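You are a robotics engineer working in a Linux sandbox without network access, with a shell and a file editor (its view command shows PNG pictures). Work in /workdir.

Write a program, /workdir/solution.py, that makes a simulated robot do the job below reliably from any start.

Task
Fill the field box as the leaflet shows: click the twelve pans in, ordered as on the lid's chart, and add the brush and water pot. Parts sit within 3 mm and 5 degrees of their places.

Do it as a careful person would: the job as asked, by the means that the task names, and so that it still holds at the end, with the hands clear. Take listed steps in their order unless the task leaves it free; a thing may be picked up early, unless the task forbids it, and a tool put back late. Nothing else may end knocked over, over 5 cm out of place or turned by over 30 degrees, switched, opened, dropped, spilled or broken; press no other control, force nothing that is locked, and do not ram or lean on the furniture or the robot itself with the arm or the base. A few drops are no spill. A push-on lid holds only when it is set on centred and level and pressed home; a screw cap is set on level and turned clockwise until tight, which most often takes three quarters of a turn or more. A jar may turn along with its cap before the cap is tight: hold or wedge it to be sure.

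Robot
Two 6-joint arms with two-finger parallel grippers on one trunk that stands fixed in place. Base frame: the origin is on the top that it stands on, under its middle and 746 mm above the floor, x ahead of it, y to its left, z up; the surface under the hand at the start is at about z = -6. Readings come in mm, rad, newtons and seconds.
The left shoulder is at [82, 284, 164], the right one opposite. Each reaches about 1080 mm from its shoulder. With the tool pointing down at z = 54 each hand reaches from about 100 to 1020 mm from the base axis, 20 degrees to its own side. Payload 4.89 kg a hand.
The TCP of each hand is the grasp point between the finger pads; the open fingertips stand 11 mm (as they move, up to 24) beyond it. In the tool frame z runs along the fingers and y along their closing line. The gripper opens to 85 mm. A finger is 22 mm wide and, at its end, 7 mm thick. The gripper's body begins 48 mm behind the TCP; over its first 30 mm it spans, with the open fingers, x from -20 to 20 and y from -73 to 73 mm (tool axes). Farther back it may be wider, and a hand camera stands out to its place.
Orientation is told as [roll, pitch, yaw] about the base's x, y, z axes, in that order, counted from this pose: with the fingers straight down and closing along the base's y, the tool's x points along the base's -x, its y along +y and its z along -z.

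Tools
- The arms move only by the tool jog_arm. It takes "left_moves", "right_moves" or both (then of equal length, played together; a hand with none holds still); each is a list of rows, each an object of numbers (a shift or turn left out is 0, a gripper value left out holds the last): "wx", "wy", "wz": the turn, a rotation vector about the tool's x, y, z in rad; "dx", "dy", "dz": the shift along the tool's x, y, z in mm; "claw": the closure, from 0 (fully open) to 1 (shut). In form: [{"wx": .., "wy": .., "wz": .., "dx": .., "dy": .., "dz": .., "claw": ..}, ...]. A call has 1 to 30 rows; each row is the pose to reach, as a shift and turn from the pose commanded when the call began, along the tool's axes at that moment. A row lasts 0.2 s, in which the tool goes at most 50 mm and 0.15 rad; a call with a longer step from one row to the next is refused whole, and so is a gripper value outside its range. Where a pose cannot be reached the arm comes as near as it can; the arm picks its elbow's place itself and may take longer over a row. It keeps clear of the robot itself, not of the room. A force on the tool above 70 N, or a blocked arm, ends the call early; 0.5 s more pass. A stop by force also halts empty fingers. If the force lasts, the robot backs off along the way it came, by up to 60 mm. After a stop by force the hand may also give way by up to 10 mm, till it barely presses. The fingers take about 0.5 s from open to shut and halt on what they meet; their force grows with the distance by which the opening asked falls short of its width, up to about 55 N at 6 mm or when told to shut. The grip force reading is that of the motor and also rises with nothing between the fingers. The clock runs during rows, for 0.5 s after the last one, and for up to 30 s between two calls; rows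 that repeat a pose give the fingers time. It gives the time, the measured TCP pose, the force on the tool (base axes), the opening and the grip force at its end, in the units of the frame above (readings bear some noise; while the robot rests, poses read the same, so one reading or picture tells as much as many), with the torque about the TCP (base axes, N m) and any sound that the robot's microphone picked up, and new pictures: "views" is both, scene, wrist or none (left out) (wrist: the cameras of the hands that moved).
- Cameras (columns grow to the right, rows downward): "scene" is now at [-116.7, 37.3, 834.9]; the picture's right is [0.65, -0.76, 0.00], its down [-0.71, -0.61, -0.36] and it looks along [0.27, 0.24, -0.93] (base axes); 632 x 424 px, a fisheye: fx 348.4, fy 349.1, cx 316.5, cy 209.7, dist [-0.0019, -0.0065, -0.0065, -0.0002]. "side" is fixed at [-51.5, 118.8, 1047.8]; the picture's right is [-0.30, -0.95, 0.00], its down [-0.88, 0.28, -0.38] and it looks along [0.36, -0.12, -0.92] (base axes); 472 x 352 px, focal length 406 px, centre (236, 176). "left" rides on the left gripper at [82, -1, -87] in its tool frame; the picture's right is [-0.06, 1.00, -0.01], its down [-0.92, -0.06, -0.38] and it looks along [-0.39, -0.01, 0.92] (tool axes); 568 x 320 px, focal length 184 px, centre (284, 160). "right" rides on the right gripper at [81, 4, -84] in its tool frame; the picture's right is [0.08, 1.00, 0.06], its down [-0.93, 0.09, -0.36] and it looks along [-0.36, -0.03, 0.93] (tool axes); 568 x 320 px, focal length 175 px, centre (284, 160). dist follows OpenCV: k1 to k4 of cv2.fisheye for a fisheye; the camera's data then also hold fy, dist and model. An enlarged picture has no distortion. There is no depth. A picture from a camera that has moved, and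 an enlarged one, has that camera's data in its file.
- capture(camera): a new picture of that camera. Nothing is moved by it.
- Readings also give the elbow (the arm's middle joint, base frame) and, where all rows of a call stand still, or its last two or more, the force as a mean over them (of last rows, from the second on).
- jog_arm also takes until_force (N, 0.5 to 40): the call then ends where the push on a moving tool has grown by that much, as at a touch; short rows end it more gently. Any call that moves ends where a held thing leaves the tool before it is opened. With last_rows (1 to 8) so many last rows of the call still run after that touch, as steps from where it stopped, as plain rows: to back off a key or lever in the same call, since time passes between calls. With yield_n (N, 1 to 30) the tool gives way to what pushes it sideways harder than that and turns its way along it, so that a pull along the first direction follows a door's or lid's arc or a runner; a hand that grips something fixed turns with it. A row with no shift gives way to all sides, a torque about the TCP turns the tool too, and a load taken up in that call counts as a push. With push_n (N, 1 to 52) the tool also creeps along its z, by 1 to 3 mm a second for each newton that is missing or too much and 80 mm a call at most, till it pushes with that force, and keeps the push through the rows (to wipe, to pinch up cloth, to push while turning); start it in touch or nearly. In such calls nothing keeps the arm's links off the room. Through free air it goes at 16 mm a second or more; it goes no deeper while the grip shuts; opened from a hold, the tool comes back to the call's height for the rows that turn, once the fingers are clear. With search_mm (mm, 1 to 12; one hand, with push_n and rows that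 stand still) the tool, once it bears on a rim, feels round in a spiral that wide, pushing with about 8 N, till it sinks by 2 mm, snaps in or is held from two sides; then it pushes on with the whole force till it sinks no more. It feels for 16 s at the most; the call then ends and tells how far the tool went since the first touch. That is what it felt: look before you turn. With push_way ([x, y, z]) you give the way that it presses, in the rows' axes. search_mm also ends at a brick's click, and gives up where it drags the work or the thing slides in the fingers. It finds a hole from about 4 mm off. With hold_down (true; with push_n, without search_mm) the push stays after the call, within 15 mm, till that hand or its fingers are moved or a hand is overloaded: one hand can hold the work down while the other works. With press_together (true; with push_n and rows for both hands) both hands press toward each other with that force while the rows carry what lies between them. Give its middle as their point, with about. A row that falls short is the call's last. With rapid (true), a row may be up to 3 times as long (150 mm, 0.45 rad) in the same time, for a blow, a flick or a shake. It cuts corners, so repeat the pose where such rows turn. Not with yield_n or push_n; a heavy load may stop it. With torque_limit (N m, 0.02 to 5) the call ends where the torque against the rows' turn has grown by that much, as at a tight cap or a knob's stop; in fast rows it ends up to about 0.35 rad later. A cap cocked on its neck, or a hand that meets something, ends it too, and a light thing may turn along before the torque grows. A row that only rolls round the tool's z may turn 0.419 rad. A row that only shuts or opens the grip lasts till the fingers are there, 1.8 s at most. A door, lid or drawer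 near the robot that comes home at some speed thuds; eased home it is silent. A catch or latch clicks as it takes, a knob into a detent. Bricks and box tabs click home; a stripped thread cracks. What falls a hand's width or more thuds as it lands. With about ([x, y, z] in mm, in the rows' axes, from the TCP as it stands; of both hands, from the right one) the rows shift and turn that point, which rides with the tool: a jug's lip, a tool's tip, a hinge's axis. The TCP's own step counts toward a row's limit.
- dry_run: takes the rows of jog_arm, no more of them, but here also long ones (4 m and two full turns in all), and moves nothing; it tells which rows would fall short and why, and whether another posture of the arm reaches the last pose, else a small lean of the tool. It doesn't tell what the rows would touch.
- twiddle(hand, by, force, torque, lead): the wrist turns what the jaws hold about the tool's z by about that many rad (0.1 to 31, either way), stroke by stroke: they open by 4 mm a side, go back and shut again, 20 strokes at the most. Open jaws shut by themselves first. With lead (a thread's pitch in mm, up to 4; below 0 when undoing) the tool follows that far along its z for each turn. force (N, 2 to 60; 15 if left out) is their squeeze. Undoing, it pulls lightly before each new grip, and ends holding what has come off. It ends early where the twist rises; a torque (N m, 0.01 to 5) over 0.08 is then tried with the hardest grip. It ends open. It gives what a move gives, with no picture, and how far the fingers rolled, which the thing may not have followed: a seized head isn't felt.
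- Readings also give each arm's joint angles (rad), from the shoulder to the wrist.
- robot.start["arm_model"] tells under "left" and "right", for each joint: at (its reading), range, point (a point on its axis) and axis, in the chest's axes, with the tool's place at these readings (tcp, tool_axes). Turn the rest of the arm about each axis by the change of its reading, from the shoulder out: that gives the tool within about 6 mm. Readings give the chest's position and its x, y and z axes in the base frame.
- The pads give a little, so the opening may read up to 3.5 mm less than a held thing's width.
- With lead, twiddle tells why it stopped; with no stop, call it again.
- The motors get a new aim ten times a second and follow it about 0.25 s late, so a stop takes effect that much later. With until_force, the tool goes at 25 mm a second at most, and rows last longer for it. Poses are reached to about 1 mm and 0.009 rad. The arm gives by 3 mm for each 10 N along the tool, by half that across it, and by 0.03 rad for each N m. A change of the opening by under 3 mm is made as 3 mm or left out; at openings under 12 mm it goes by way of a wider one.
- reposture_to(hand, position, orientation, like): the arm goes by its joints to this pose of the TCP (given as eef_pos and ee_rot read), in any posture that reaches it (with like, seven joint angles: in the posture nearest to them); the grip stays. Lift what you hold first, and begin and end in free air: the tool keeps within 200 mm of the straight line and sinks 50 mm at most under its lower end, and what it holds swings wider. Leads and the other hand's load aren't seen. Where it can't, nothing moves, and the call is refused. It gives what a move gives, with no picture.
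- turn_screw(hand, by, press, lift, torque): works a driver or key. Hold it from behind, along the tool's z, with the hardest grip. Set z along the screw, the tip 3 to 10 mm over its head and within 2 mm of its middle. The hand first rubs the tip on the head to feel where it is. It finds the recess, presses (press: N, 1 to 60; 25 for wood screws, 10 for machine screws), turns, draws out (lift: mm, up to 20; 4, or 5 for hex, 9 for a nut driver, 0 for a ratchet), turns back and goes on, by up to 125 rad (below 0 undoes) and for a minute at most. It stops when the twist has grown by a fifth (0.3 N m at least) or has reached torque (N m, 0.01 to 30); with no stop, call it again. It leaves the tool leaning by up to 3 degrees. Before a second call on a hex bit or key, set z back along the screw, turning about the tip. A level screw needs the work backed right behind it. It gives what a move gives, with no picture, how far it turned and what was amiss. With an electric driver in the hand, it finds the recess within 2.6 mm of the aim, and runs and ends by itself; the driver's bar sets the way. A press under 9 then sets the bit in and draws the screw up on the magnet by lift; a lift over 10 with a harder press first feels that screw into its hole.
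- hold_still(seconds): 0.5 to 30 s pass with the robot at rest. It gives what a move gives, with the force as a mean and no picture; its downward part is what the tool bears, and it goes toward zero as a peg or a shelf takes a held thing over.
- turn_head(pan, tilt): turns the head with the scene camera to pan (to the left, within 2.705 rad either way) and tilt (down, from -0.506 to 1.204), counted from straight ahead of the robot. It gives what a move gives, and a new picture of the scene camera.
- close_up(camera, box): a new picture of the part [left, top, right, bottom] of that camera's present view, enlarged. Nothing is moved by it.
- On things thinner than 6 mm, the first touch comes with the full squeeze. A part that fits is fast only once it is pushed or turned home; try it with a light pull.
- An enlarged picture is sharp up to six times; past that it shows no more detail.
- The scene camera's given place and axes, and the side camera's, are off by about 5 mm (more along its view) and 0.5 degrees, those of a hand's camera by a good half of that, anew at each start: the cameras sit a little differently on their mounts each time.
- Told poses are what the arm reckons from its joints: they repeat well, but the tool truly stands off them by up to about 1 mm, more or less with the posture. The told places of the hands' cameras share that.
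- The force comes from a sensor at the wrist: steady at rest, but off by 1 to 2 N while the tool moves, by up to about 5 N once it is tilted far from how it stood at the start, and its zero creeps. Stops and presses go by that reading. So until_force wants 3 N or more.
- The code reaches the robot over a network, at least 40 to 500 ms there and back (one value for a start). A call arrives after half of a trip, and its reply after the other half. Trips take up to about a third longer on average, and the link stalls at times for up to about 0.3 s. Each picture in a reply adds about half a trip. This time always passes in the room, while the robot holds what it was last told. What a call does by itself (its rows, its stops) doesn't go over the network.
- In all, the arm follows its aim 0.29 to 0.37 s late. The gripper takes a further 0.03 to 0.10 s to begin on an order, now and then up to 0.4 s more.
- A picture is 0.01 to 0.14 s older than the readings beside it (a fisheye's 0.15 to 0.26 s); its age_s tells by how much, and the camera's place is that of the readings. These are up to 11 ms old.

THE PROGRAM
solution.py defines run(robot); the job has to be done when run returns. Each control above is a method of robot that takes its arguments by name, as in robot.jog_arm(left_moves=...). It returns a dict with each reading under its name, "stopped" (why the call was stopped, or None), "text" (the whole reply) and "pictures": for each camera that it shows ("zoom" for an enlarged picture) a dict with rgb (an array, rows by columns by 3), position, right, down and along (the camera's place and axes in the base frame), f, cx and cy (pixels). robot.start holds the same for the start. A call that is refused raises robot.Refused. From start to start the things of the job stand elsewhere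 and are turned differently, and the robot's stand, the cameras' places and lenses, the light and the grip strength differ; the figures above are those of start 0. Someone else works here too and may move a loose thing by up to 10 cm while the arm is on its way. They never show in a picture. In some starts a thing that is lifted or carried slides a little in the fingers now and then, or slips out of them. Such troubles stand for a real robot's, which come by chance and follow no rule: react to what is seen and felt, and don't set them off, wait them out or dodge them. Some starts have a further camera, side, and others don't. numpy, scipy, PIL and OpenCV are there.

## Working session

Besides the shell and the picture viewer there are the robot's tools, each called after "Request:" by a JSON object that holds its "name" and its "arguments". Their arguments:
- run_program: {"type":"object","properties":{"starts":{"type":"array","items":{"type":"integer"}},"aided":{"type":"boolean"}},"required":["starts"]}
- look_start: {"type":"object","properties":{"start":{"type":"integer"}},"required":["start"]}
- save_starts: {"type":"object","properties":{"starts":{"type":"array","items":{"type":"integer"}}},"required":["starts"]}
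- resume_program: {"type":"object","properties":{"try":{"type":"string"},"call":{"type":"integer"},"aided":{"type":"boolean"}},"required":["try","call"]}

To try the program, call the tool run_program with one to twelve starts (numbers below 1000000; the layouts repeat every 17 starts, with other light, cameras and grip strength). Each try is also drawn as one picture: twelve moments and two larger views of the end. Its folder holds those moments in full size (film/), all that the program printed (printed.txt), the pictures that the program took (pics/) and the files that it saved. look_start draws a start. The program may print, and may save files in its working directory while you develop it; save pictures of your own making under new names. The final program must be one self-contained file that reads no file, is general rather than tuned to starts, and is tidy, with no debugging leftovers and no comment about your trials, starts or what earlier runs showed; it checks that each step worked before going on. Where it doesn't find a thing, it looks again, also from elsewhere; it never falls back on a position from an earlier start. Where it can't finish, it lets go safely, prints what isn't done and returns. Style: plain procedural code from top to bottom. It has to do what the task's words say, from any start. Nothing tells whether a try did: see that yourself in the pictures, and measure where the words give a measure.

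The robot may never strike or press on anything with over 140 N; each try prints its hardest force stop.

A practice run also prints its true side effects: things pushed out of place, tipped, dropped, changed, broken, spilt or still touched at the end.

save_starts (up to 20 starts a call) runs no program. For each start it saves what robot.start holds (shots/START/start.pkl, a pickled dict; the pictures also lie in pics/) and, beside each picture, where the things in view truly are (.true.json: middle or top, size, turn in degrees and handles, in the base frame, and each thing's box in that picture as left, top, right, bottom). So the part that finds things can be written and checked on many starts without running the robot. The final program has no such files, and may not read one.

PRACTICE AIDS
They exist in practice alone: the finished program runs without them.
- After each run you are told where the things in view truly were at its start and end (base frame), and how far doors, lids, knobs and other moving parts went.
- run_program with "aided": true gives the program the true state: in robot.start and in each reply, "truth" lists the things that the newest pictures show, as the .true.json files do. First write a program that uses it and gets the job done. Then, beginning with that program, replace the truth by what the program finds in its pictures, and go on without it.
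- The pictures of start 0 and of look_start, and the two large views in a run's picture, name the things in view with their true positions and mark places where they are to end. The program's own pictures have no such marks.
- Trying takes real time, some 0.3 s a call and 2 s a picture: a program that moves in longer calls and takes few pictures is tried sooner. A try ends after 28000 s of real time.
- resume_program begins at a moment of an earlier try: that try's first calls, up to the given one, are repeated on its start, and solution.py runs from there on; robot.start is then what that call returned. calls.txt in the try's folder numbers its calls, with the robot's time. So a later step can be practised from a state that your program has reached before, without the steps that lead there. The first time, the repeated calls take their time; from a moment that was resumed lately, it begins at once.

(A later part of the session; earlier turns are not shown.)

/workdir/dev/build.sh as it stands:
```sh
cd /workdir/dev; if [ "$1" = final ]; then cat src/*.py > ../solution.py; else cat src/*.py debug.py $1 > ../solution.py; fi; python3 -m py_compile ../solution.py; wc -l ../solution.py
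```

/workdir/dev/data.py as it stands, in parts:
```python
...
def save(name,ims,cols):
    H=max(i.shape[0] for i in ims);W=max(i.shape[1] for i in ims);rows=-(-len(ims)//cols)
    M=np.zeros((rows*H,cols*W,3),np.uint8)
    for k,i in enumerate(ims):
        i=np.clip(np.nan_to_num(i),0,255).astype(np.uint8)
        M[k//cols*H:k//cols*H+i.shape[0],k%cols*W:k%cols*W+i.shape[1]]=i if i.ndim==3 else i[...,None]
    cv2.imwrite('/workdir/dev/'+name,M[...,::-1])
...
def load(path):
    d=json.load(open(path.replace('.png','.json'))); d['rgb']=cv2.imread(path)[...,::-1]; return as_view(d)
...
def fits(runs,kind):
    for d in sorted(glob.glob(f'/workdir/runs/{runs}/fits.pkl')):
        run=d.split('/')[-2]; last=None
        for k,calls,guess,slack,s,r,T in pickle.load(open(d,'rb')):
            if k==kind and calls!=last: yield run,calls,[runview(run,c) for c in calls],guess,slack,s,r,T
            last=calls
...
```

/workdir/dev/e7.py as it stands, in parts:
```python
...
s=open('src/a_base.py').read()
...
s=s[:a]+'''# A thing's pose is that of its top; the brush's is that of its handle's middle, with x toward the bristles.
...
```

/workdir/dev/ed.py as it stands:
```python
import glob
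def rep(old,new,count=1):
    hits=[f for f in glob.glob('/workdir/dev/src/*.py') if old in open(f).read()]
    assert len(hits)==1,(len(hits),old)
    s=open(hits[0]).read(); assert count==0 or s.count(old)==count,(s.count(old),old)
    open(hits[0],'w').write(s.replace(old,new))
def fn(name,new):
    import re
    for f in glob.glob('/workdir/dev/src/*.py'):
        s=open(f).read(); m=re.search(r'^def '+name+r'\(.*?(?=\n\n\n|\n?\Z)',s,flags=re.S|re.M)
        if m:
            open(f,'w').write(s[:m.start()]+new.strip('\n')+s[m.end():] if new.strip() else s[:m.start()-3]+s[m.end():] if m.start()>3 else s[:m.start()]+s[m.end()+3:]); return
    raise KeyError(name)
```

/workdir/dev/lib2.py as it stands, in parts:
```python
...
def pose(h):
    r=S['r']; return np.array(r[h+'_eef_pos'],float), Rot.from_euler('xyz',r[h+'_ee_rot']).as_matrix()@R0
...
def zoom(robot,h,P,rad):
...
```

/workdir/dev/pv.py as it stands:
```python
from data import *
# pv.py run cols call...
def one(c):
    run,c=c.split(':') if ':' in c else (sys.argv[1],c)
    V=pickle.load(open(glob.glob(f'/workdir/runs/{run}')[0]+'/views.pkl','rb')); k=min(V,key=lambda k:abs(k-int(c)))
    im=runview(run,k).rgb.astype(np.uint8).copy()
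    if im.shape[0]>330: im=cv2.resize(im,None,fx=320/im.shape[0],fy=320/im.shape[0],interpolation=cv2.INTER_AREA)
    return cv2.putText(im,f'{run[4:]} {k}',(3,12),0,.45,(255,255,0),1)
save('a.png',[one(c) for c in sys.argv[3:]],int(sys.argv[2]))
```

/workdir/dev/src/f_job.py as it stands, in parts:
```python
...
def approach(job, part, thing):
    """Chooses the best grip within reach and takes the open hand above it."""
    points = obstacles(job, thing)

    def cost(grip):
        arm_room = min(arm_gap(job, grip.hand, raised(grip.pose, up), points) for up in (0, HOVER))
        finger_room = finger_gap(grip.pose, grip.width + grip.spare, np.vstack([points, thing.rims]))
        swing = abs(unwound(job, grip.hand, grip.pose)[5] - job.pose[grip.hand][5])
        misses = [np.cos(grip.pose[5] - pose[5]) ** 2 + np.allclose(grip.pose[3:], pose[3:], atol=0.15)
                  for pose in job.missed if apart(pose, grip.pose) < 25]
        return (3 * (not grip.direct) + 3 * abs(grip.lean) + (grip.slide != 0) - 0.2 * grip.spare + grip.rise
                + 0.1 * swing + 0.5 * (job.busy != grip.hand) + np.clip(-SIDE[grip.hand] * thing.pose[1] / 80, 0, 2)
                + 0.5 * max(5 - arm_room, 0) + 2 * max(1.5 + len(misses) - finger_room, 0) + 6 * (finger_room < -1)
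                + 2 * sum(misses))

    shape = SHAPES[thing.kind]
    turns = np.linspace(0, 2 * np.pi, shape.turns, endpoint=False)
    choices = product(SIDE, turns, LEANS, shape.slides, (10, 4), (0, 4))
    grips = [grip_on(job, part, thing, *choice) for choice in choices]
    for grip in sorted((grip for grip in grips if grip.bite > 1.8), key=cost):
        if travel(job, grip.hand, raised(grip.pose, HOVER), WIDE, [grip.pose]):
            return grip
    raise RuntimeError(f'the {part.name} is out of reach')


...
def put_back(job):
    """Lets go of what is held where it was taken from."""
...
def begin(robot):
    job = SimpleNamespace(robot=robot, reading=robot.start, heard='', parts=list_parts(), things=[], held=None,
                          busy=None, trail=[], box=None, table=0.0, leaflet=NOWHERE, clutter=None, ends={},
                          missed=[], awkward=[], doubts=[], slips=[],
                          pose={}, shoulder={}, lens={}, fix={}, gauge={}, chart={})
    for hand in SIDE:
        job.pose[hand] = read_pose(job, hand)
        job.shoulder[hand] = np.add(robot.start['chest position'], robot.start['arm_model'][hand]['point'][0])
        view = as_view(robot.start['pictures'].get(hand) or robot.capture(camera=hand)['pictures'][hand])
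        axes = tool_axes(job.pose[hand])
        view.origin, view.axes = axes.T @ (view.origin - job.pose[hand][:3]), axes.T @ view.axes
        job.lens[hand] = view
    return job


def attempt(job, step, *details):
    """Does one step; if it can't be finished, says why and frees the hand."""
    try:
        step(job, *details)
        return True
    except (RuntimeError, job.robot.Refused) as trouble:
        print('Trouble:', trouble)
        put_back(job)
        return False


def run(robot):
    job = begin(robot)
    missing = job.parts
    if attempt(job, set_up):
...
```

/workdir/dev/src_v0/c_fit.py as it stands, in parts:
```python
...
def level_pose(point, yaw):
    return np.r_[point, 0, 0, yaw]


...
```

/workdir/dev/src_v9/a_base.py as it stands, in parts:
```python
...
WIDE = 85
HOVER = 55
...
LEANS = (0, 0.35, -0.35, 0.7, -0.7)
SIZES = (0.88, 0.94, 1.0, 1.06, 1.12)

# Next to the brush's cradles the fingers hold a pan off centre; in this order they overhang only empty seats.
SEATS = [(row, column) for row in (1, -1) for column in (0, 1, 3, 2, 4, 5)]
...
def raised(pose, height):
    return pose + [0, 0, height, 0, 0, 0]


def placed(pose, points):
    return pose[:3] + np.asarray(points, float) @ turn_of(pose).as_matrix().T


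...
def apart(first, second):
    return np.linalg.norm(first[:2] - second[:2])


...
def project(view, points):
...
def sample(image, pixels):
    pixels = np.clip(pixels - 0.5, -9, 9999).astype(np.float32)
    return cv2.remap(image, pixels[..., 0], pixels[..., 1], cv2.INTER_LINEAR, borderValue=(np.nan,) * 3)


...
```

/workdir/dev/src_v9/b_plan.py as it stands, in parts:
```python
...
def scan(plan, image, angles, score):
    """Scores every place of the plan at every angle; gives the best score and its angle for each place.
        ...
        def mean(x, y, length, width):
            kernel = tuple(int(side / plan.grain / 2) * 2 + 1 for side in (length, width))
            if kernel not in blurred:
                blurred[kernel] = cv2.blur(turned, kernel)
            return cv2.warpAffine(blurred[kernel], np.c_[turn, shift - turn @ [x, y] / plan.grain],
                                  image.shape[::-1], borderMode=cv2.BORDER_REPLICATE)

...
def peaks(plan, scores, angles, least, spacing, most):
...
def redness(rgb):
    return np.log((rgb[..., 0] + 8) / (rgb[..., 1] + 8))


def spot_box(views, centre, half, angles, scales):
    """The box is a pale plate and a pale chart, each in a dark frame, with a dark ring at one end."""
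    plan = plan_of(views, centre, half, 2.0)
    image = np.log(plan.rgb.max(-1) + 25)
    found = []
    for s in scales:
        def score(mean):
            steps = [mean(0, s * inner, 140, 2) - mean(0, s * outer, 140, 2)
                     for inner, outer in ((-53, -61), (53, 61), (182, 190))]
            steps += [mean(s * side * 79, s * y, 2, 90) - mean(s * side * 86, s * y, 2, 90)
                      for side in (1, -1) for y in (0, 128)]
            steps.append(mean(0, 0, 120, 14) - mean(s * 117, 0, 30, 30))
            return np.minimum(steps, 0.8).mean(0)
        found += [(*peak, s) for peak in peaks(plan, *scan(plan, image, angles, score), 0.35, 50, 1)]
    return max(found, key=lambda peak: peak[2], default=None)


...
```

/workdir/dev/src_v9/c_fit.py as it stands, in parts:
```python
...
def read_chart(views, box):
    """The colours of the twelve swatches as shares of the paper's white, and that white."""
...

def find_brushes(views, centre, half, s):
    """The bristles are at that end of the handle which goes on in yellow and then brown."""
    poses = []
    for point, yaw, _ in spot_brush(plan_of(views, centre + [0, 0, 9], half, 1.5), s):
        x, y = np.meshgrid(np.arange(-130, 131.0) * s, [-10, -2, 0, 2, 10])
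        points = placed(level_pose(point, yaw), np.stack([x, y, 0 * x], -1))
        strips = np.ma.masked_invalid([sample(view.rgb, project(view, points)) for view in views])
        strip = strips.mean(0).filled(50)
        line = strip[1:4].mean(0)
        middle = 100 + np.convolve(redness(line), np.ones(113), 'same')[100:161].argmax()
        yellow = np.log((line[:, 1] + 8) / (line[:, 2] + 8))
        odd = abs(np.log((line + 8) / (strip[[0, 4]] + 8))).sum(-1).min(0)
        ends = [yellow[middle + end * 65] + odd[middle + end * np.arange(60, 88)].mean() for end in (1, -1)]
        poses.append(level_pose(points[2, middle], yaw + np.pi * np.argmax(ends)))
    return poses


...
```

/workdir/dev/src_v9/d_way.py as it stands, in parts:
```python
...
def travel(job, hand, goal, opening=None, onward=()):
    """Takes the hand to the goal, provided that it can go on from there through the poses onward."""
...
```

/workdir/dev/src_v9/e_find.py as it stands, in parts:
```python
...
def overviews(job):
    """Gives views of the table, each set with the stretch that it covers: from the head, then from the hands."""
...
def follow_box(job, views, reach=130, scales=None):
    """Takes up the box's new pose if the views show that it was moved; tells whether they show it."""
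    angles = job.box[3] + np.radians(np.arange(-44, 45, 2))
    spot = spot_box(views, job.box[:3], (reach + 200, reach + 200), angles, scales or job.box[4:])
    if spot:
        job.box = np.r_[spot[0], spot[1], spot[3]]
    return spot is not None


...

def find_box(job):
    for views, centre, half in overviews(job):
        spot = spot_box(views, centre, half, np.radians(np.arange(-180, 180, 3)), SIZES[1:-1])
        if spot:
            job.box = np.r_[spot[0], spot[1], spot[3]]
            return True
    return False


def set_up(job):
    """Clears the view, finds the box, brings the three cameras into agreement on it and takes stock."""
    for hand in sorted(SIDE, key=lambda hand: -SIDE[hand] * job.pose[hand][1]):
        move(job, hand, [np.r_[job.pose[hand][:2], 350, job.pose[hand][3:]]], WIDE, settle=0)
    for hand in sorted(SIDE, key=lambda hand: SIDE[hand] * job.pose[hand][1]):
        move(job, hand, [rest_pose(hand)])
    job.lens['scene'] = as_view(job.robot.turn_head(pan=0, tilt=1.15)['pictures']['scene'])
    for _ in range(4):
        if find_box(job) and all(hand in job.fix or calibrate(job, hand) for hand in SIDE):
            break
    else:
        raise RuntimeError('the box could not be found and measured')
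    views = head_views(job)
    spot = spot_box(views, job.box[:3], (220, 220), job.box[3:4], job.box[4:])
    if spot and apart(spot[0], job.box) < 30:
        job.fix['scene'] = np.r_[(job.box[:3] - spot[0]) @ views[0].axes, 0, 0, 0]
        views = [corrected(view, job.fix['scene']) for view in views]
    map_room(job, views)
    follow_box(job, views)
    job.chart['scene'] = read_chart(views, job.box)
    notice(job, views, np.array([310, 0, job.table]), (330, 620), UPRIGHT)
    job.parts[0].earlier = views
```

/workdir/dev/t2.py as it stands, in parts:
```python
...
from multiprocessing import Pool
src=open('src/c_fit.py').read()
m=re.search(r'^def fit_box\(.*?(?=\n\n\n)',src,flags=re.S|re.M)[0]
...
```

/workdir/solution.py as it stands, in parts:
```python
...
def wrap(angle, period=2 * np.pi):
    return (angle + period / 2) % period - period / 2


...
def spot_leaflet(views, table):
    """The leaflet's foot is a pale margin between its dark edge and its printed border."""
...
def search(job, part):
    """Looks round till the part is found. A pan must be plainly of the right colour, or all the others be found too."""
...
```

View /workdir/dev/a.png

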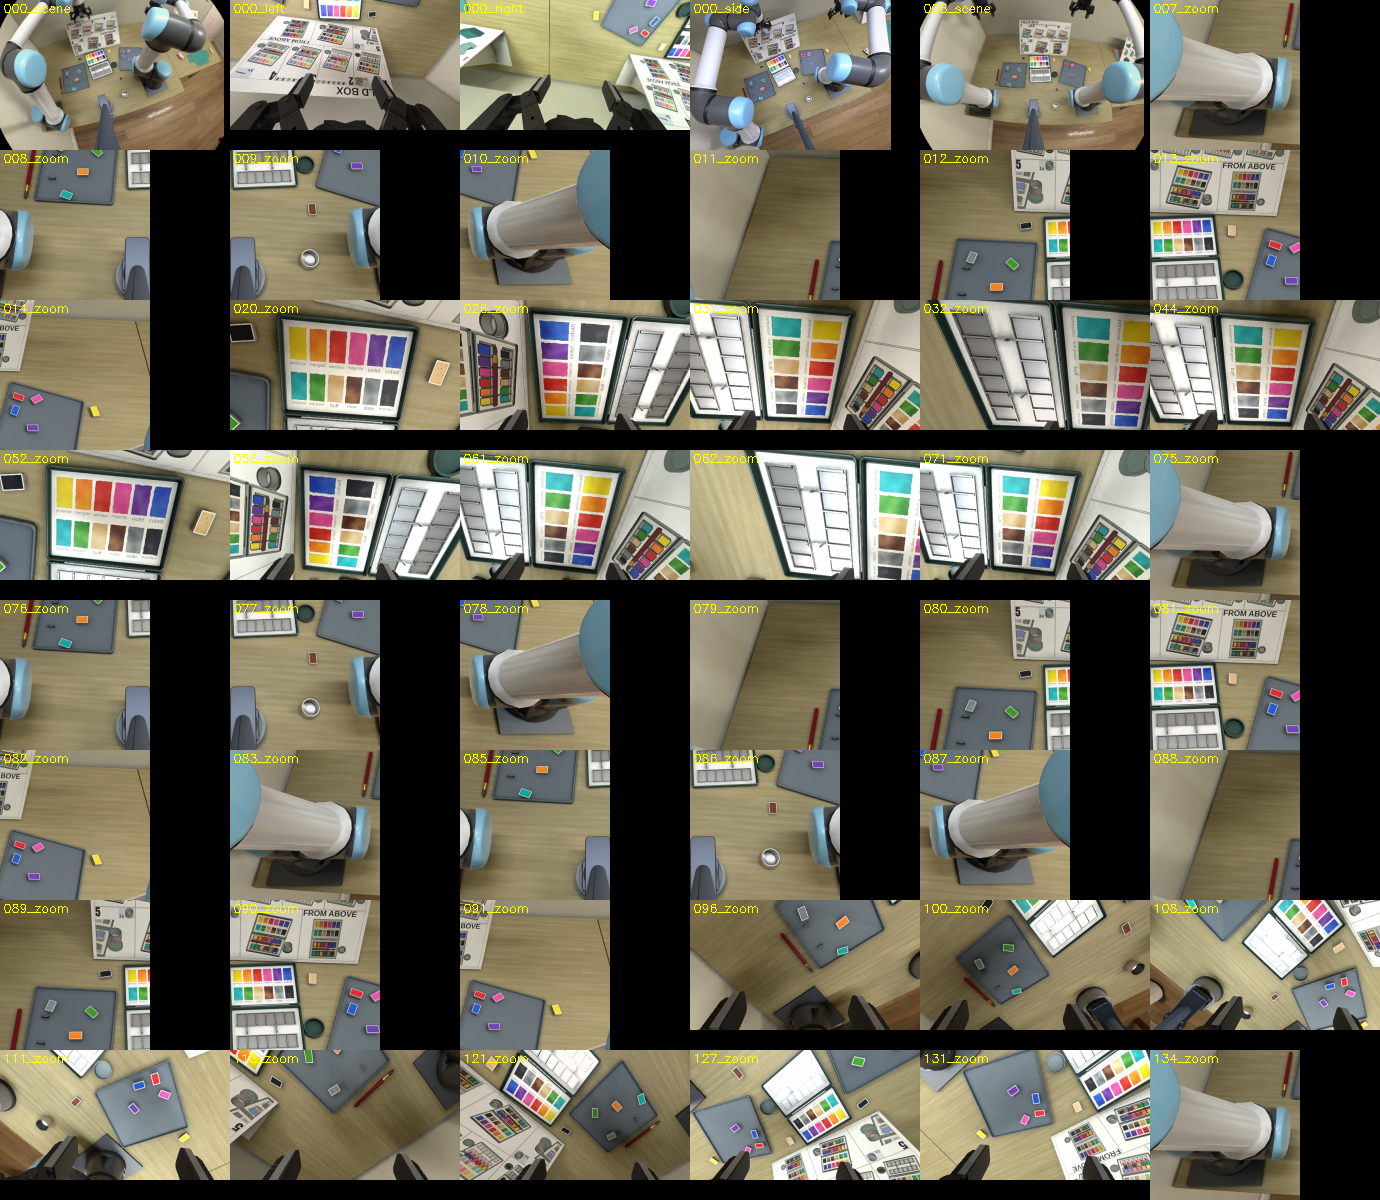

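```bash
cd /workdir/dev; cat > flip.py <<'EOF'
from data import *
def heads(d):
    fs=sorted(glob.glob(d+'/pics/*zoom.png'),key=lambda f:int(f.split('/')[-1].split('_')[0]))[:8]
    V=[load(f) for f in fs]
    for v in V: v.camera='scene'
    return V if len(V)==8 and all(v.origin[2]>700 for v in V) and int(fs[-1].split('/')[-1].split('_')[0])<18 else None
def allruns(lo=20):
    seen=set()
    for d in sorted(glob.glob('/workdir/runs/0*'))[::-1]:
        n=d.split('start')[1]
        if n in seen or int(d.split('/')[-1][:3])<lo or d.split('/')[-1][:3] in ('049','050','051','052','053','054'): continue
        V=heads(d)
        if V: seen.add(n); yield d,V
if __name__=='__main__':
    for d,V in allruns(46):
        r=[spot_box(V,np.array([310,0,0.]),(330,330),np.radians(np.arange(a-30,a+30,3)),SIZES[1:-1]) for a in (-90,90)]
        ch=[read_chart(V,np.r_[s[0],s[1],s[3]])[0] if s else np.zeros((12,3)) for s in r]
        print(d.split('start')[1],[round(float(s[2]),2) if s else None for s in r],[round(float(np.ptp(c,axis=1).mean()),2) for c in ch],end=' | ')
EOF
time python3 flip.py
```

```text
6816 [0.8, 0.72] [0.51, 0.02] | 6813 [0.55, 0.46] [0.49, 0.01] | 6812 [0.76, 0.75] [0.49, 0.01] | 6811 [0.76, 0.76] [0.48, 0.02] | 6810 [0.77, 0.7] [0.57, 0.02] | 6808 [0.63, 0.57] [0.48, 0.03] | 6807 [0.59, 0.58] [0.55, 0.03] | 6806 [0.61, 0.54] [0.57, 0.02] | 6805 [0.75, 0.74] [0.53, 0.02] | 6803 [0.76, 0.72] [0.51, 0.01] | 6802 [0.8, 0.72] [0.5, 0.02] | 6800 [0.73, 0.66] [0.52, 0.03] | 526 [0.8, 0.72] [0.48, 0.01] | 525 [0.61, 0.56] [0.57, 0.03] | 524 [0.8, 0.74] [0.55, 0.02] | 523 [0.7, 0.61] [0.55, 0.02] | 522 [0.73, 0.7] [0.49, 0.01] | 521 [0.8, 0.7] [0.51, 0.02] | 520 [0.67, 0.6] [0.5, 0.02] | 519 [0.66, 0.6] [0.58, 0.02] | 518 [0.66, 0.59] [0.53, 0.02] | 517 [0.58, 0.54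] [0.5, 0.02] | 516 [0.75, 0.67] [0.55, 0.03] | 515 [0.62, 0.57] [0.48, 0.02] | 514 [0.79, 0.72] [0.49, 0.02] | 513 [0.79, 0.75] [0.5, 0.02] | 512 [0.8, 0.73] [0.53, 0.02] | 511 [0.78, 0.71] [0.52, 0.03] | 510 [0.72, 0.63] [0.54, 0.02] | 218 [0.8, 0.71] [0.5, 0.02] | 214 [0.74, 0.73] [0.5, 0.02] | 209 [0.75, 0.71] [0.51, 0.01] | 205 [0.73, 0.63] [0.49, 0.02] | 316 [0.77, 0.68] [0.57, 0.02] | 312 [0.62, 0.55] [0.57, 0.03] | 308 [0.79, 0.72] [0.44, 0.02] | 306 [0.79, 0.7] [0.55, 0.02] | 
real	0m40.263s
user	0m53.031s
sys	0m6.657s
```

```bash
cd /workdir/dev; python3 - <<'EOF'
from data import *
d='/workdir/runs/057_start6811'
fs=sorted(glob.glob(d+'/pics/*zoom.png'),key=lambda f:int(f.split('/')[-1].split('_')[0]))
ref=json.load(open(d+'/pics/013_zoom.json')); last=None; ims=[]
for f in fs:
    j=json.load(open(f.replace('.png','.json')))
    if j['position'][2]>700 and np.allclose(j['along'],ref['along'],atol=0.03) and abs(j['cx']-ref['cx'])<60 and abs(j['cy']-ref['cy'])<60:
        im=cv2.resize(cv2.imread(f)[...,::-1],(280,280),interpolation=cv2.INTER_AREA)
        if last is None or abs(im.astype(float)-last).mean()>5:
            print(f.split('/')[-1],prev if last is not None else '',end='; '); ims.append(cv2.putText(im.copy(),f.split('/')[-1][:-9],(3,12),0,.5,(255,0,0),1))
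        last=im.astype(float); prev=f.split('/')[-1][:-9]
save('a.png',ims[:12],4)
EOF
ls /workdir/runs/057_start6811/.link | wc -l
```

```text
013_zoom.png ; 081_zoom.png 013; 2436_zoom.png 2407; 2510_zoom.png 2481; 2658_zoom.png 2629; 2732_zoom.png 2703; 3639_zoom.png 3583; 3713_zoom.png 3684; 3856_zoom.png 3831; 4240_zoom.png 3900; 4317_zoom.png 4285; 4394_zoom.png 4361; 4480_zoom.png 4438; 4553_zoom.png 4524; 4653_zoom.png 4597; 4903_zoom.png 4837; 65086
```

View /workdir/dev/a.png

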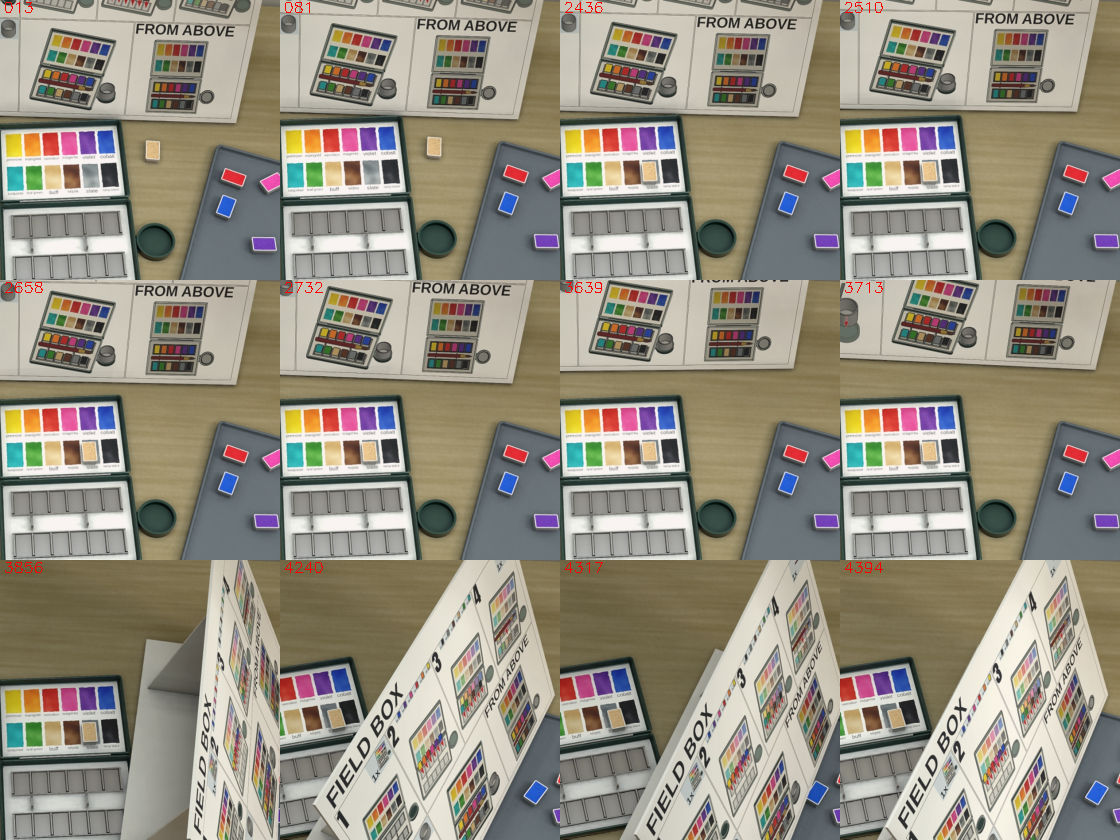

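```bash
cd /workdir/dev; cp -r src src_v10; cat > /tmp/e.py <<'EOF'
import sys; sys.path.insert(0,'/workdir/dev')
from ed import *
rep('''def spot_box(views, centre, half, angles, scales):
    """The box is a pale plate and a pale chart, each in a dark frame, with a dark ring at one end."""''','''def spot_boxes(views, centre, half, angles, scales):
    """Likely boxes, the best first: a pale plate and a pale chart, each in a dark frame, and a dark ring at one end."""''')
rep('''        found += [(*peak, s) for peak in peaks(plan, *scan(plan, image, angles, score), 0.35, 50, 1)]
    return max(found, key=lambda peak: peak[2], default=None)''','''        found += [(*peak, s) for peak in peaks(plan, *scan(plan, image, angles, score), 0.35, 50, 3)]
    return [np.r_[point, yaw, s] for point, yaw, _, s in sorted(found, key=lambda peak: -peak[2])]''')
rep('''    spot = spot_box(views, job.box[:3], (reach + 200, reach + 200), angles, scales or job.box[4:])
    if spot:
        job.box = np.r_[spot[0], spot[1], spot[3]]
    return spot is not None''','''    boxes = spot_boxes(views, job.box[:3], (reach + 200, reach + 200), angles, scales or job.box[4:])
    if boxes:
        job.box = boxes[0]
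    return bool(boxes)''')
fn('find_box','''
def find_box(job):
    """Plate and lid are much alike in outline; the lid is the half that shows the chart's colours."""
    for views, centre, half in overviews(job):
        for box in spot_boxes(views, centre, half, np.radians(np.arange(-180, 180, 3)), SIZES[1:-1]):
            if np.ptp(read_chart(views, box)[0], axis=1).mean() > 0.28:
                job.box = box
                return True
    return False
''')
rep('''    spot = spot_box(views, job.box[:3], (220, 220), job.box[3:4], job.box[4:])
    if spot and apart(spot[0], job.box) < 30:
        job.fix['scene'] = np.r_[(job.box[:3] - spot[0]) @ views[0].axes, 0, 0, 0]''','''    boxes = spot_boxes(views, job.box[:3], (220, 220), job.box[3:4], job.box[4:])
    if boxes and apart(boxes[0], job.box) < 30:
        job.fix['scene'] = np.r_[(job.box - boxes[0])[:3] @ views[0].axes, 0, 0, 0]''')
rep('''    for grip in sorted((grip for grip in grips if grip.bite > 1.8), key=cost):
        if travel(job, grip.hand, raised(grip.pose, HOVER), WIDE, [grip.pose]):
            return grip
''','''    grips = sorted((grip for grip in grips if grip.bite > 1.8), key=cost)
    while grips:
        best = grips[0]
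        if travel(job, best.hand, raised(best.pose, HOVER), WIDE, [best.pose]):
            return best
        grips = [grip for grip in grips if grip.hand != best.hand or apart(grip.pose, best.pose) > 4
                 or not np.allclose(grip.pose[3:], best.pose[3:])]
''')
rep('''missed=[], awkward=[], doubts=[], slips=[],
''','''missed=[], awkward=[], doubts=[], slips=[], troubles=0,
''')
fn('attempt','''
def attempt(job, step, *details):
    """Does one step, unless too many have failed; if it can't be finished, says why and frees the hand."""
    if job.troubles >= MOST_TROUBLES:
        return False
    try:
        step(job, *details)
        return True
    except (RuntimeError, job.robot.Refused) as trouble:
        print('Trouble:', trouble)
        job.troubles += 1
        put_back(job)
        return False
''')
rep('''SIZES = (0.88, 0.94, 1.0, 1.06, 1.12)
''','''SIZES = (0.88, 0.94, 1.0, 1.06, 1.12)
MOST_TROUBLES = 4
''')
EOF
python3 /tmp/e.py; sh build.sh final; python3 lint.py; grep -n 'spot_box(' src/*; cd ..; grep -n -i 'brush' runs/045_start218/log.txt | awk -F: '$2+0>3900 || /^[0-9]+: +brush/' | grep -v 'dry' | cut -c1-210 | grep -B22 -m1 '4119 check'
```

```text
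1483 ../solution.py
long lines: []
3402:      brush[217.0 248.5 5.7 0.000 0.000 5.707] ERR travel [54.7 -26.0 -11.3] -180 tilt 0 
3421:      brush[217.0 248.5 5.7 0.000 0.000 5.707] ERR travel [54.7 -26.0 -11.3] -180 tilt 0 
3440:      brush[217.0 248.5 5.7 0.000 0.000 5.707] ERR travel [54.7 -26.0 -11.3] -180 tilt 0 
3459:      brush[217.9 247.9 5.7 0.000 0.000 5.707] ERR travel [55.6 -26.6 -11.3] -180 tilt 0 
3478:      brush[217.9 247.9 5.7 0.000 0.000 5.707] ERR travel [55.6 -26.6 -11.3] -180 tilt 0 
3497:      brush[217.0 248.5 5.7 0.000 0.000 5.707] ERR travel [54.7 -26.0 -11.3] -180 tilt 0 
3516:      brush[217.0 248.5 5.7 0.000 0.000 5.707] ERR travel [54.7 -26.0 -11.3] -180 tilt 0 
3552:      brush[217.9 247.9 5.7 0.000 0.000 5.707] ERR travel [55.6 -26.6 -11.3] -180 tilt 0 
3614:      brush[217.9 247.9 5.7 0.000 0.000 5.707] ERR travel [55.6 -26.6 -11.3] -180 tilt 0 
3705:4085 > fill_in  brush
3706:4087 approach  brush brush[217.9 247.9 5.7 0.000 0.000 5.707] ERR travel [55.6 -26.6 -11.3] -180 tilt 0 -> grip left w12 yaw -0.58 lean 0 slide 45 sp 10 rise 0 False  
3708:      brush[203.8 247.6 5.7 0.000 0.000 5.707] ERR travel [41.5 -26.9 -11.3] -180 tilt 0
3709:4093    fit brush (view4090, view4093) moved [-9.1 -0.0 12.2 0.000 0.005 -0.003] q 0.90  ERR travel [33.8 -22.1 0.7] 180 tilt 0
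3710:4093    fit brush (view4090, view4093) moved [-7.9 -0.7 4.2 0.000 0.005 -0.003] q 0.90  ERR travel [33.8 -22.1 0.7] 180 tilt 0
3711:4093    fit brush (view4090, view4093) moved [0.0 -1.3 -3.8 0.000 0.005 -0.002] q 0.00  ERR travel [39.5 -25.7 0.8] 180 tilt 0
3712:4093 inspect  left brush[217.9 247.9 5.7 0.000 0.000 5.707] ERR travel [55.6 -26.6 -11.3] -180 tilt 0 -> brush[196.1 252.5 17.8 0.000 0.005 5.705] ERR travel [33.8 -22.1 0.7] 180 tilt 0  
3716:4101 approach  brush brush[196.1 252.5 17.8 0.000 0.005 5.705] ERR travel [33.8 -22.1 0.7] 180 tilt 0 -> grip right w12 yaw 2.56 lean 0 slide 0 sp 10 rise 0 True  
3718:4105 pick_up  brush brush[217.9 247.9 5.7 0.000 0.000 5.707] ERR travel [56.6 -26.6 -66.3] -180 tilt 1 -> True  
3721:4109    fit brush (view4109) moved [-2.9 0.8 0.0 0.000 0.000 0.002] q 1.00  ERR travel [-0.2 -38.5 1.7] 180 tilt 0
3727:4113 press_home  brush [301.5 -57.3 38.0 -0.002 -0.003 1.570] -> True  
3729:4115 put_in  brush -> True  
3731:4119    fit brush (view4119) moved [2.7 0.2 0.0 0.000 0.053 -0.001] q 1.00  ERR travel [-0.2 -41.5 -0.7] 180 tilt 1
3732:4119 check  (brush) -> None [False_] 
```

```bash
cd /workdir/dev; diff <(sed -n '/^def find_brushes/,/^    return poses/p' ../runs/045_start218/solution.py) <(sed -n '/^def find_brushes/,/^    return poses/p' ../solution.py); cat > audit.py <<'EOF'
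from flip import *
import data,inspect as I
src=re.search(r'def find_brushes.*?return poses',open('src/c_fit.py').read(),re.S)[0].replace('poses.append(level_pose(points[2, middle], yaw + np.pi * np.argmax(ends)))','poses.append((level_pose(points[2, middle], yaw + np.pi * np.argmax(ends)),abs(ends[0]-ends[1])))').replace('find_brushes','fb')
exec(src)
YAW=[172,30,149,-23,-148,-3,68,172,13,-37,-4,178,70,65,147,-35,-162]
if __name__=='__main__':
  for d,V in allruns(46):
    n=int(d.split('start')[1]); c=np.array([310,0,0.])
    B=spot_boxes(V,c,(330,620),np.radians(np.arange(-180,180,3)),SIZES[1:-1]); box=next(b for b in B if np.ptp(read_chart(V,b)[0],axis=1).mean()>.28)
    br=[(int(np.degrees(abs(wrap(p[5]-np.radians(YAW[n%17]))))),round(float(m),2)) for p,m in fb(V,c,(330,620),box[4])]
    lf=spot_leaflet(V,0)
    print(n,'yaw',int(np.degrees(box[3])),'brush',br,'leaflet',[(p[:2].round().tolist(),round(float(s),2)) for p,a,s in lf])
EOF
time python3 audit.py
```

```text
6816 yaw -84 brush [(0, 2.41)] leaflet [([517.0, -6.0], 0.52)]
6813 yaw -93 brush [(0, 3.12)] leaflet [([468.0, -26.0], 0.54)]
6812 yaw -81 brush [(0, 3.14)] leaflet [([493.0, -11.0], 0.49)]
6811 yaw -87 brush [(0, 1.4)] leaflet [([500.0, -92.0], 0.49)]
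6810 yaw -93 brush [(2, 2.05)] leaflet [([544.0, -100.0], 0.52)]
6808 yaw -96 brush [(0, 1.64)] leaflet [([565.0, 14.0], 0.53)]
6807 yaw -75 brush [(1, 1.7)] leaflet [([523.0, -30.0], 0.54)]
6806 yaw -90 brush [(2, 3.58)] leaflet [([518.0, 67.0], 0.51)]
6805 yaw -87 brush [] leaflet [([469.0, 110.0], 0.52)]
6803 yaw -96 brush [] leaflet [([451.0, 52.0], 0.52)]
6802 yaw -90 brush [(4, 1.09)] leaflet [([523.0, -94.0], 0.53)]
6800 yaw -99 brush [(1, 1.22)] leaflet [([522.0, 90.0], 0.51)]
526 yaw -84 brush [(0, 2.26)] leaflet [([532.0, 4.0], 0.52)]
525 yaw -93 brush [(0, 2.76)] leaflet [([517.0, 100.0], 0.53)]
524 yaw -90 brush [(180, 0.07)] leaflet [([529.0, -82.0], 0.5)]
523 yaw -90 brush [(0, 4.3)] leaflet [([466.0, -4.0], 0.53)]
522 yaw -81 brush [(0, 3.32)] leaflet [([500.0, -38.0], 0.49)]
521 yaw -87 brush [(0, 2.37)] leaflet [([484.0, -77.0], 0.47)]
520 yaw -93 brush [(2, 1.86)] leaflet [([538.0, -98.0], 0.5)]
519 yaw -90 brush [(2, 2.94)] leaflet [([499.0, -48.0], 0.53)]
518 yaw -96 brush [(2, 1.27)] leaflet [([564.0, 16.0], 0.53)]
517 yaw -75 brush [(1, 1.62)] leaflet [([528.0, -11.0], 0.52)]
516 yaw -90 brush [(2, 2.59)] leaflet [([535.0, 61.0], 0.53)]
515 yaw -87 brush [] leaflet [([472.0, 121.0], 0.53)]
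514 yaw -78 brush [(1, 2.03)] leaflet [([514.0, -71.0], 0.49)]
513 yaw -96 brush [] leaflet [([458.0, 46.0], 0.51)]
512 yaw -90 brush [(2, 1.35)] leaflet [([528.0, -71.0], 0.51)]
511 yaw -84 brush [(2, 1.76)] leaflet [([516.0, 4.0], 0.51)]
510 yaw -99 brush [(1, 2.34)] leaflet [([524.0, 102.0], 0.53)]
218 yaw -90 brush [(180, 0.04)] leaflet [([535.0, -65.0], 0.5)]
214 yaw -93 brush [(0, 2.36)] leaflet [([548.0, -106.0], 0.51)]
209 yaw -84 brush [] leaflet [([466.0, 122.0], 0.52)]
205 yaw -84 brush [(0, 2.79)] leaflet [([517.0, 12.0], 0.5)]
316 yaw -93 brush [(0, 3.1)] leaflet [([550.0, -102.0], 0.52)]
312 yaw -93 brush [(2, 2.63)] leaflet [([526.0, 61.0], 0.53)]
308 yaw -90 brush [(7, 1.76)] leaflet [([523.0, -92.0], 0.52)]
306 yaw -99 brush [(1, 2.42)] leaflet [([541.0, 98.0], 0.53)]
real	6m20.892s
user	8m27.985s
sys	1m15.276s
```

```bash
cd /workdir/dev; cat > audit2.py <<'EOF'
from audit import *
out={'inspect':[],'check':[]}
for run,calls,V,guess,slack,s,r,T in fits('0[345]*','brush'):
    if r[1]<.55 or 'travel brush' not in T: continue
    k='inspect' if slack[2]==10 else 'check' if slack[2]==.5 else None
    if not k: continue
    v=V[-1]; R=fb([v],np.r_[guess[:2],v.table+(9 if k=='check' else 0)],(110,110),s)
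    if not R: out[k].append((-9,run,calls[-1])); continue
    p,m=min(R,key=lambda x:apart(x[0],guess)); ok=np.cos(p[5]-np.radians(T['travel brush']['yaw']))>0
    out[k].append((round(float(m if ok else -m),2),run,calls[-1]))
for k,v in out.items(): print(k,len(v),'median',np.median([x[0] for x in v]),sorted(v)[:8])
EOF
python3 audit2.py
```

```text
inspect 69 median 2.23 [(-0.07, '039_start108', 689), (-0.02, '045_start218', 4093), (0.17, '039_start4', 682), (0.38, '033_start4', 552), (0.63, '039_start104', 925), (1.12, '039_start4', 624), (1.22, '033_start3', 802), (1.23, '039_start103', 588)]
check 83 median 1.95 [(0.58, '034_start12', 1078), (0.68, '048_start214', 1870), (0.94, '033_start8', 958), (0.94, '039_start103', 705), (0.94, '048_start205', 3695), (1.04, '032_start1', 906), (1.04, '033_start7', 537), (1.04, '037_start103', 535)]
```

```bash
cd /workdir/dev; python3 pv.py x 2 039_start108:689 045_start218:4093 039_start4:682 039_start104:925
```

```text
(no output)
```

View /workdir/dev/a.png

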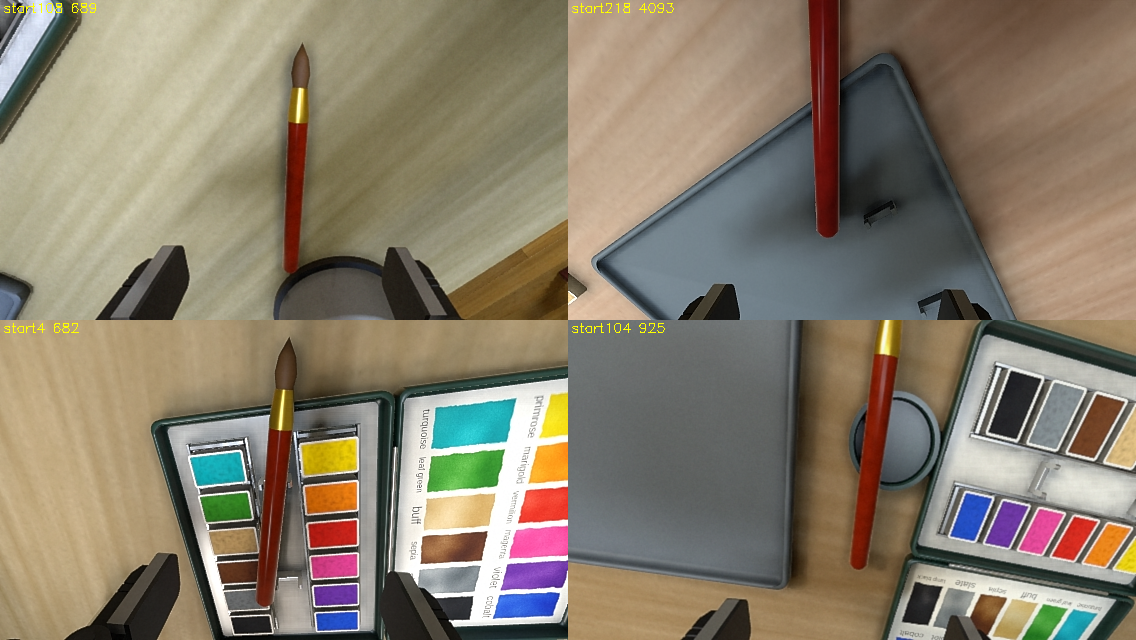

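```bash
cd /workdir/dev; cat > audit3.py <<'EOF'
from data import *
def ends_of(views,pose,s):
    x, y = np.meshgrid(np.arange(-130, 131.0) * s, [-10, -2, 0, 2, 10])
    points = placed(pose, np.stack([x, y, 0 * x], -1))
    strips = np.ma.masked_invalid([sample(view.rgb, project(view, points)) for view in views])
    strip = strips.mean(0).filled([100,100,28])
    line = strip[1:4].mean(0)
    middle = 100 + np.convolve(redness(line), np.ones(113), 'same')[100:161].argmax()
    yellow = np.log((line[:, 1] + 8) / (line[:, 2] + 8))
    odd = abs(np.log((line + 8) / (strip[[0, 4]] + 8))).sum(-1).min(0)
    return [yellow[middle + end * 65] + odd[middle + end * np.arange(60, 88)].mean() for end in (1, -1)]
out={'inspect':[],'check':[],'held':[]}
for run,calls,V,guess,slack,s,r,T in fits('0[345]*','brush'):
    if r[1]<.45 or 'travel brush' not in T: continue
    k='inspect' if slack[2]==10 else 'check' if slack[2]==.5 else 'held'
    e=ends_of(V,r[0],s)
    if np.cos(r[0][5]-np.radians(T['travel brush']['yaw']))<0: e=e[::-1]
    out[k].append((round(float(e[0]-e[1]),2),round(float(e[0]),2),round(float(e[1]),2),run,calls[-1]))
for k,v in out.items(): print(k,len(v),'bristle end pct',np.percentile([x[1] for x in v],[0,5,50]),'plain end',np.percentile([x[2] for x in v],[50,95,100]),sorted(v)[:5])
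EOF
python3 audit3.py
```

```text
inspect 69 bristle end pct [1.1  1.56 2.36] plain end [0.21 0.99 1.66] [(0.33, 1.99, 1.66, '039_start108', 689), (0.53, 1.63, 1.1, '039_start104', 974), (0.54, 1.47, 0.92, '039_start4', 682), (0.77, 1.21, 0.44, '039_start104', 925), (1.06, 1.52, 0.46, '039_start4', 624)]
check 83 bristle end pct [1.09 1.29 2.2 ] plain end [0.35 0.55 0.76] [(0.5, 1.26, 0.75, '037_start113', 704), (0.66, 1.09, 0.43, '048_start205', 4004), (0.7, 1.18, 0.48, '042_start103', 1075), (0.71, 1.16, 0.46, '033_start8', 958), (0.83, 1.37, 0.53, '048_start205', 3695)]
held 41 bristle end pct [0.87 1.29 2.15] plain end [0.27 1.07 1.58] [(0.09, 0.87, 0.78, '034_start14', 846), (0.17, 1.75, 1.58, '034_start13', 642), (0.57, 1.6, 1.03, '034_start15', 655), (0.59, 1.47, 0.88, '048_start214', 1860), (0.69, 1.77, 1.07, '033_start10', 683)]
```

```bash
cd /workdir/dev; cat > audit4.py <<'EOF'
from data import *
import os
if not os.path.exists('/tmp/strips.pkl'):
    S=[]
    for run,calls,V,guess,slack,s,r,T in fits('0[345]*','brush'):
        if r[1]<.45 or 'travel brush' not in T or slack[2] not in (10,.5): continue
        x, y = np.meshgrid(np.arange(-130, 131.0) * s, [-10, -2, 0, 2, 10])
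        if np.cos(r[0][5]-np.radians(T['travel brush']['yaw']))<0: x=-x
        points = placed(r[0], np.stack([x, y, 0 * x], -1))
        S.append((slack[2],np.ma.masked_invalid([sample(view.rgb, project(view, points)) for view in V]).mean(0)))
    pickle.dump(S,open('/tmp/strips.pkl','wb'))
S=pickle.load(open('/tmp/strips.pkl','rb'))
for fill,clip,w,mode in product((28,36),(9,.8),(1,.5),('at','max')):
    o={10:[],.5:[]}
    for k,st in S:
        strip=st.filled([100,100,fill]); line=strip[1:4].mean(0)
        middle = 100 + np.convolve(redness(line), np.ones(113), 'same')[100:161].argmax()
        yellow = np.log((line[:, 1] + 8) / (line[:, 2] + 8))
        odd = np.minimum(abs(np.log((line + 8) / (strip[[0, 4]] + 8))).sum(-1).min(0),clip)
        o[k].append([(yellow[middle+e*65] if mode=='at' else yellow[middle+e*np.arange(60,71)].max())+w*odd[middle+e*np.arange(60,88)].mean() for e in (1,-1)])
    print(fill,clip,w,mode,*[f'{np.sort(np.array(v)@[1,-1])[:3]} min bristle {np.array(v)[:,0].min():.2f} max plain {np.array(v)[:,1].max():.2f} |' for v in o.values()])
EOF
python3 audit4.py
```

```text
28 9 1 at [0.33 0.53 0.54] min bristle 1.10 max plain 1.66 | [0.5  0.66 0.7 ] min bristle 1.09 max plain 0.76 |
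28 9 1 max [0.27 0.54 0.63] min bristle 1.10 max plain 1.80 | [0.34 0.37 0.48] min bristle 1.20 max plain 1.24 |
28 9 0.5 at [0.06 0.45 0.46] min bristle 0.89 max plain 1.10 | [0.42 0.48 0.54] min bristle 0.77 max plain 0.52 |
28 9 0.5 max [0.16 0.4  0.53] min bristle 0.97 max plain 1.12 | [0.11 0.17 0.21] min bristle 0.82 max plain 1.16 |
28 0.8 1 at [0.34 0.6  0.71] min bristle 0.97 max plain 1.10 | [0.48 0.62 0.64] min bristle 1.03 max plain 0.67 |
28 0.8 1 max [0.44 0.67 0.68] min bristle 1.10 max plain 1.13 | [0.25 0.26 0.28] min bristle 1.09 max plain 1.24 |
28 0.8 0.5 at [-0.04  0.38  0.47] min bristle 0.64 max plain 1.10 | [0.41 0.44 0.47] min bristle 0.74 max plain 0.48 |
28 0.8 0.5 max [0.06 0.44 0.45] min bristle 0.78 max plain 1.12 | [0.07 0.07 0.08] min bristle 0.77 max plain 1.16 |
36 9 1 at [0.33 0.54 0.73] min bristle 0.90 max plain 1.66 | [0.5  0.65 0.7 ] min bristle 1.09 max plain 0.76 |
36 9 1 max [0.27 0.54 0.83] min bristle 0.90 max plain 1.80 | [0.33 0.36 0.47] min bristle 1.19 max plain 1.24 |
36 9 0.5 at [0.26 0.45 0.46] min bristle 0.89 max plain 0.94 | [0.42 0.48 0.53] min bristle 0.77 max plain 0.52 |
36 9 0.5 max [0.36 0.4  0.53] min bristle 0.90 max plain 1.08 | [0.11 0.16 0.21] min bristle 0.82 max plain 1.16 |
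36 0.8 1 at [0.54 0.6  0.71] min bristle 0.90 max plain 1.05 | [0.48 0.62 0.63] min bristle 1.03 max plain 0.67 |
36 0.8 1 max [0.64 0.67 0.68] min bristle 0.90 max plain 1.08 | [0.25 0.25 0.28] min bristle 1.09 max plain 1.24 |
36 0.8 0.5 at [0.16 0.38 0.47] min bristle 0.64 max plain 0.90 | [0.41 0.44 0.47] min bristle 0.74 max plain 0.48 |
36 0.8 0.5 max [0.26 0.45 0.6 ] min bristle 0.78 max plain 0.91 | [0.07 0.07 0.08] min bristle 0.77 max plain 1.16 |
```

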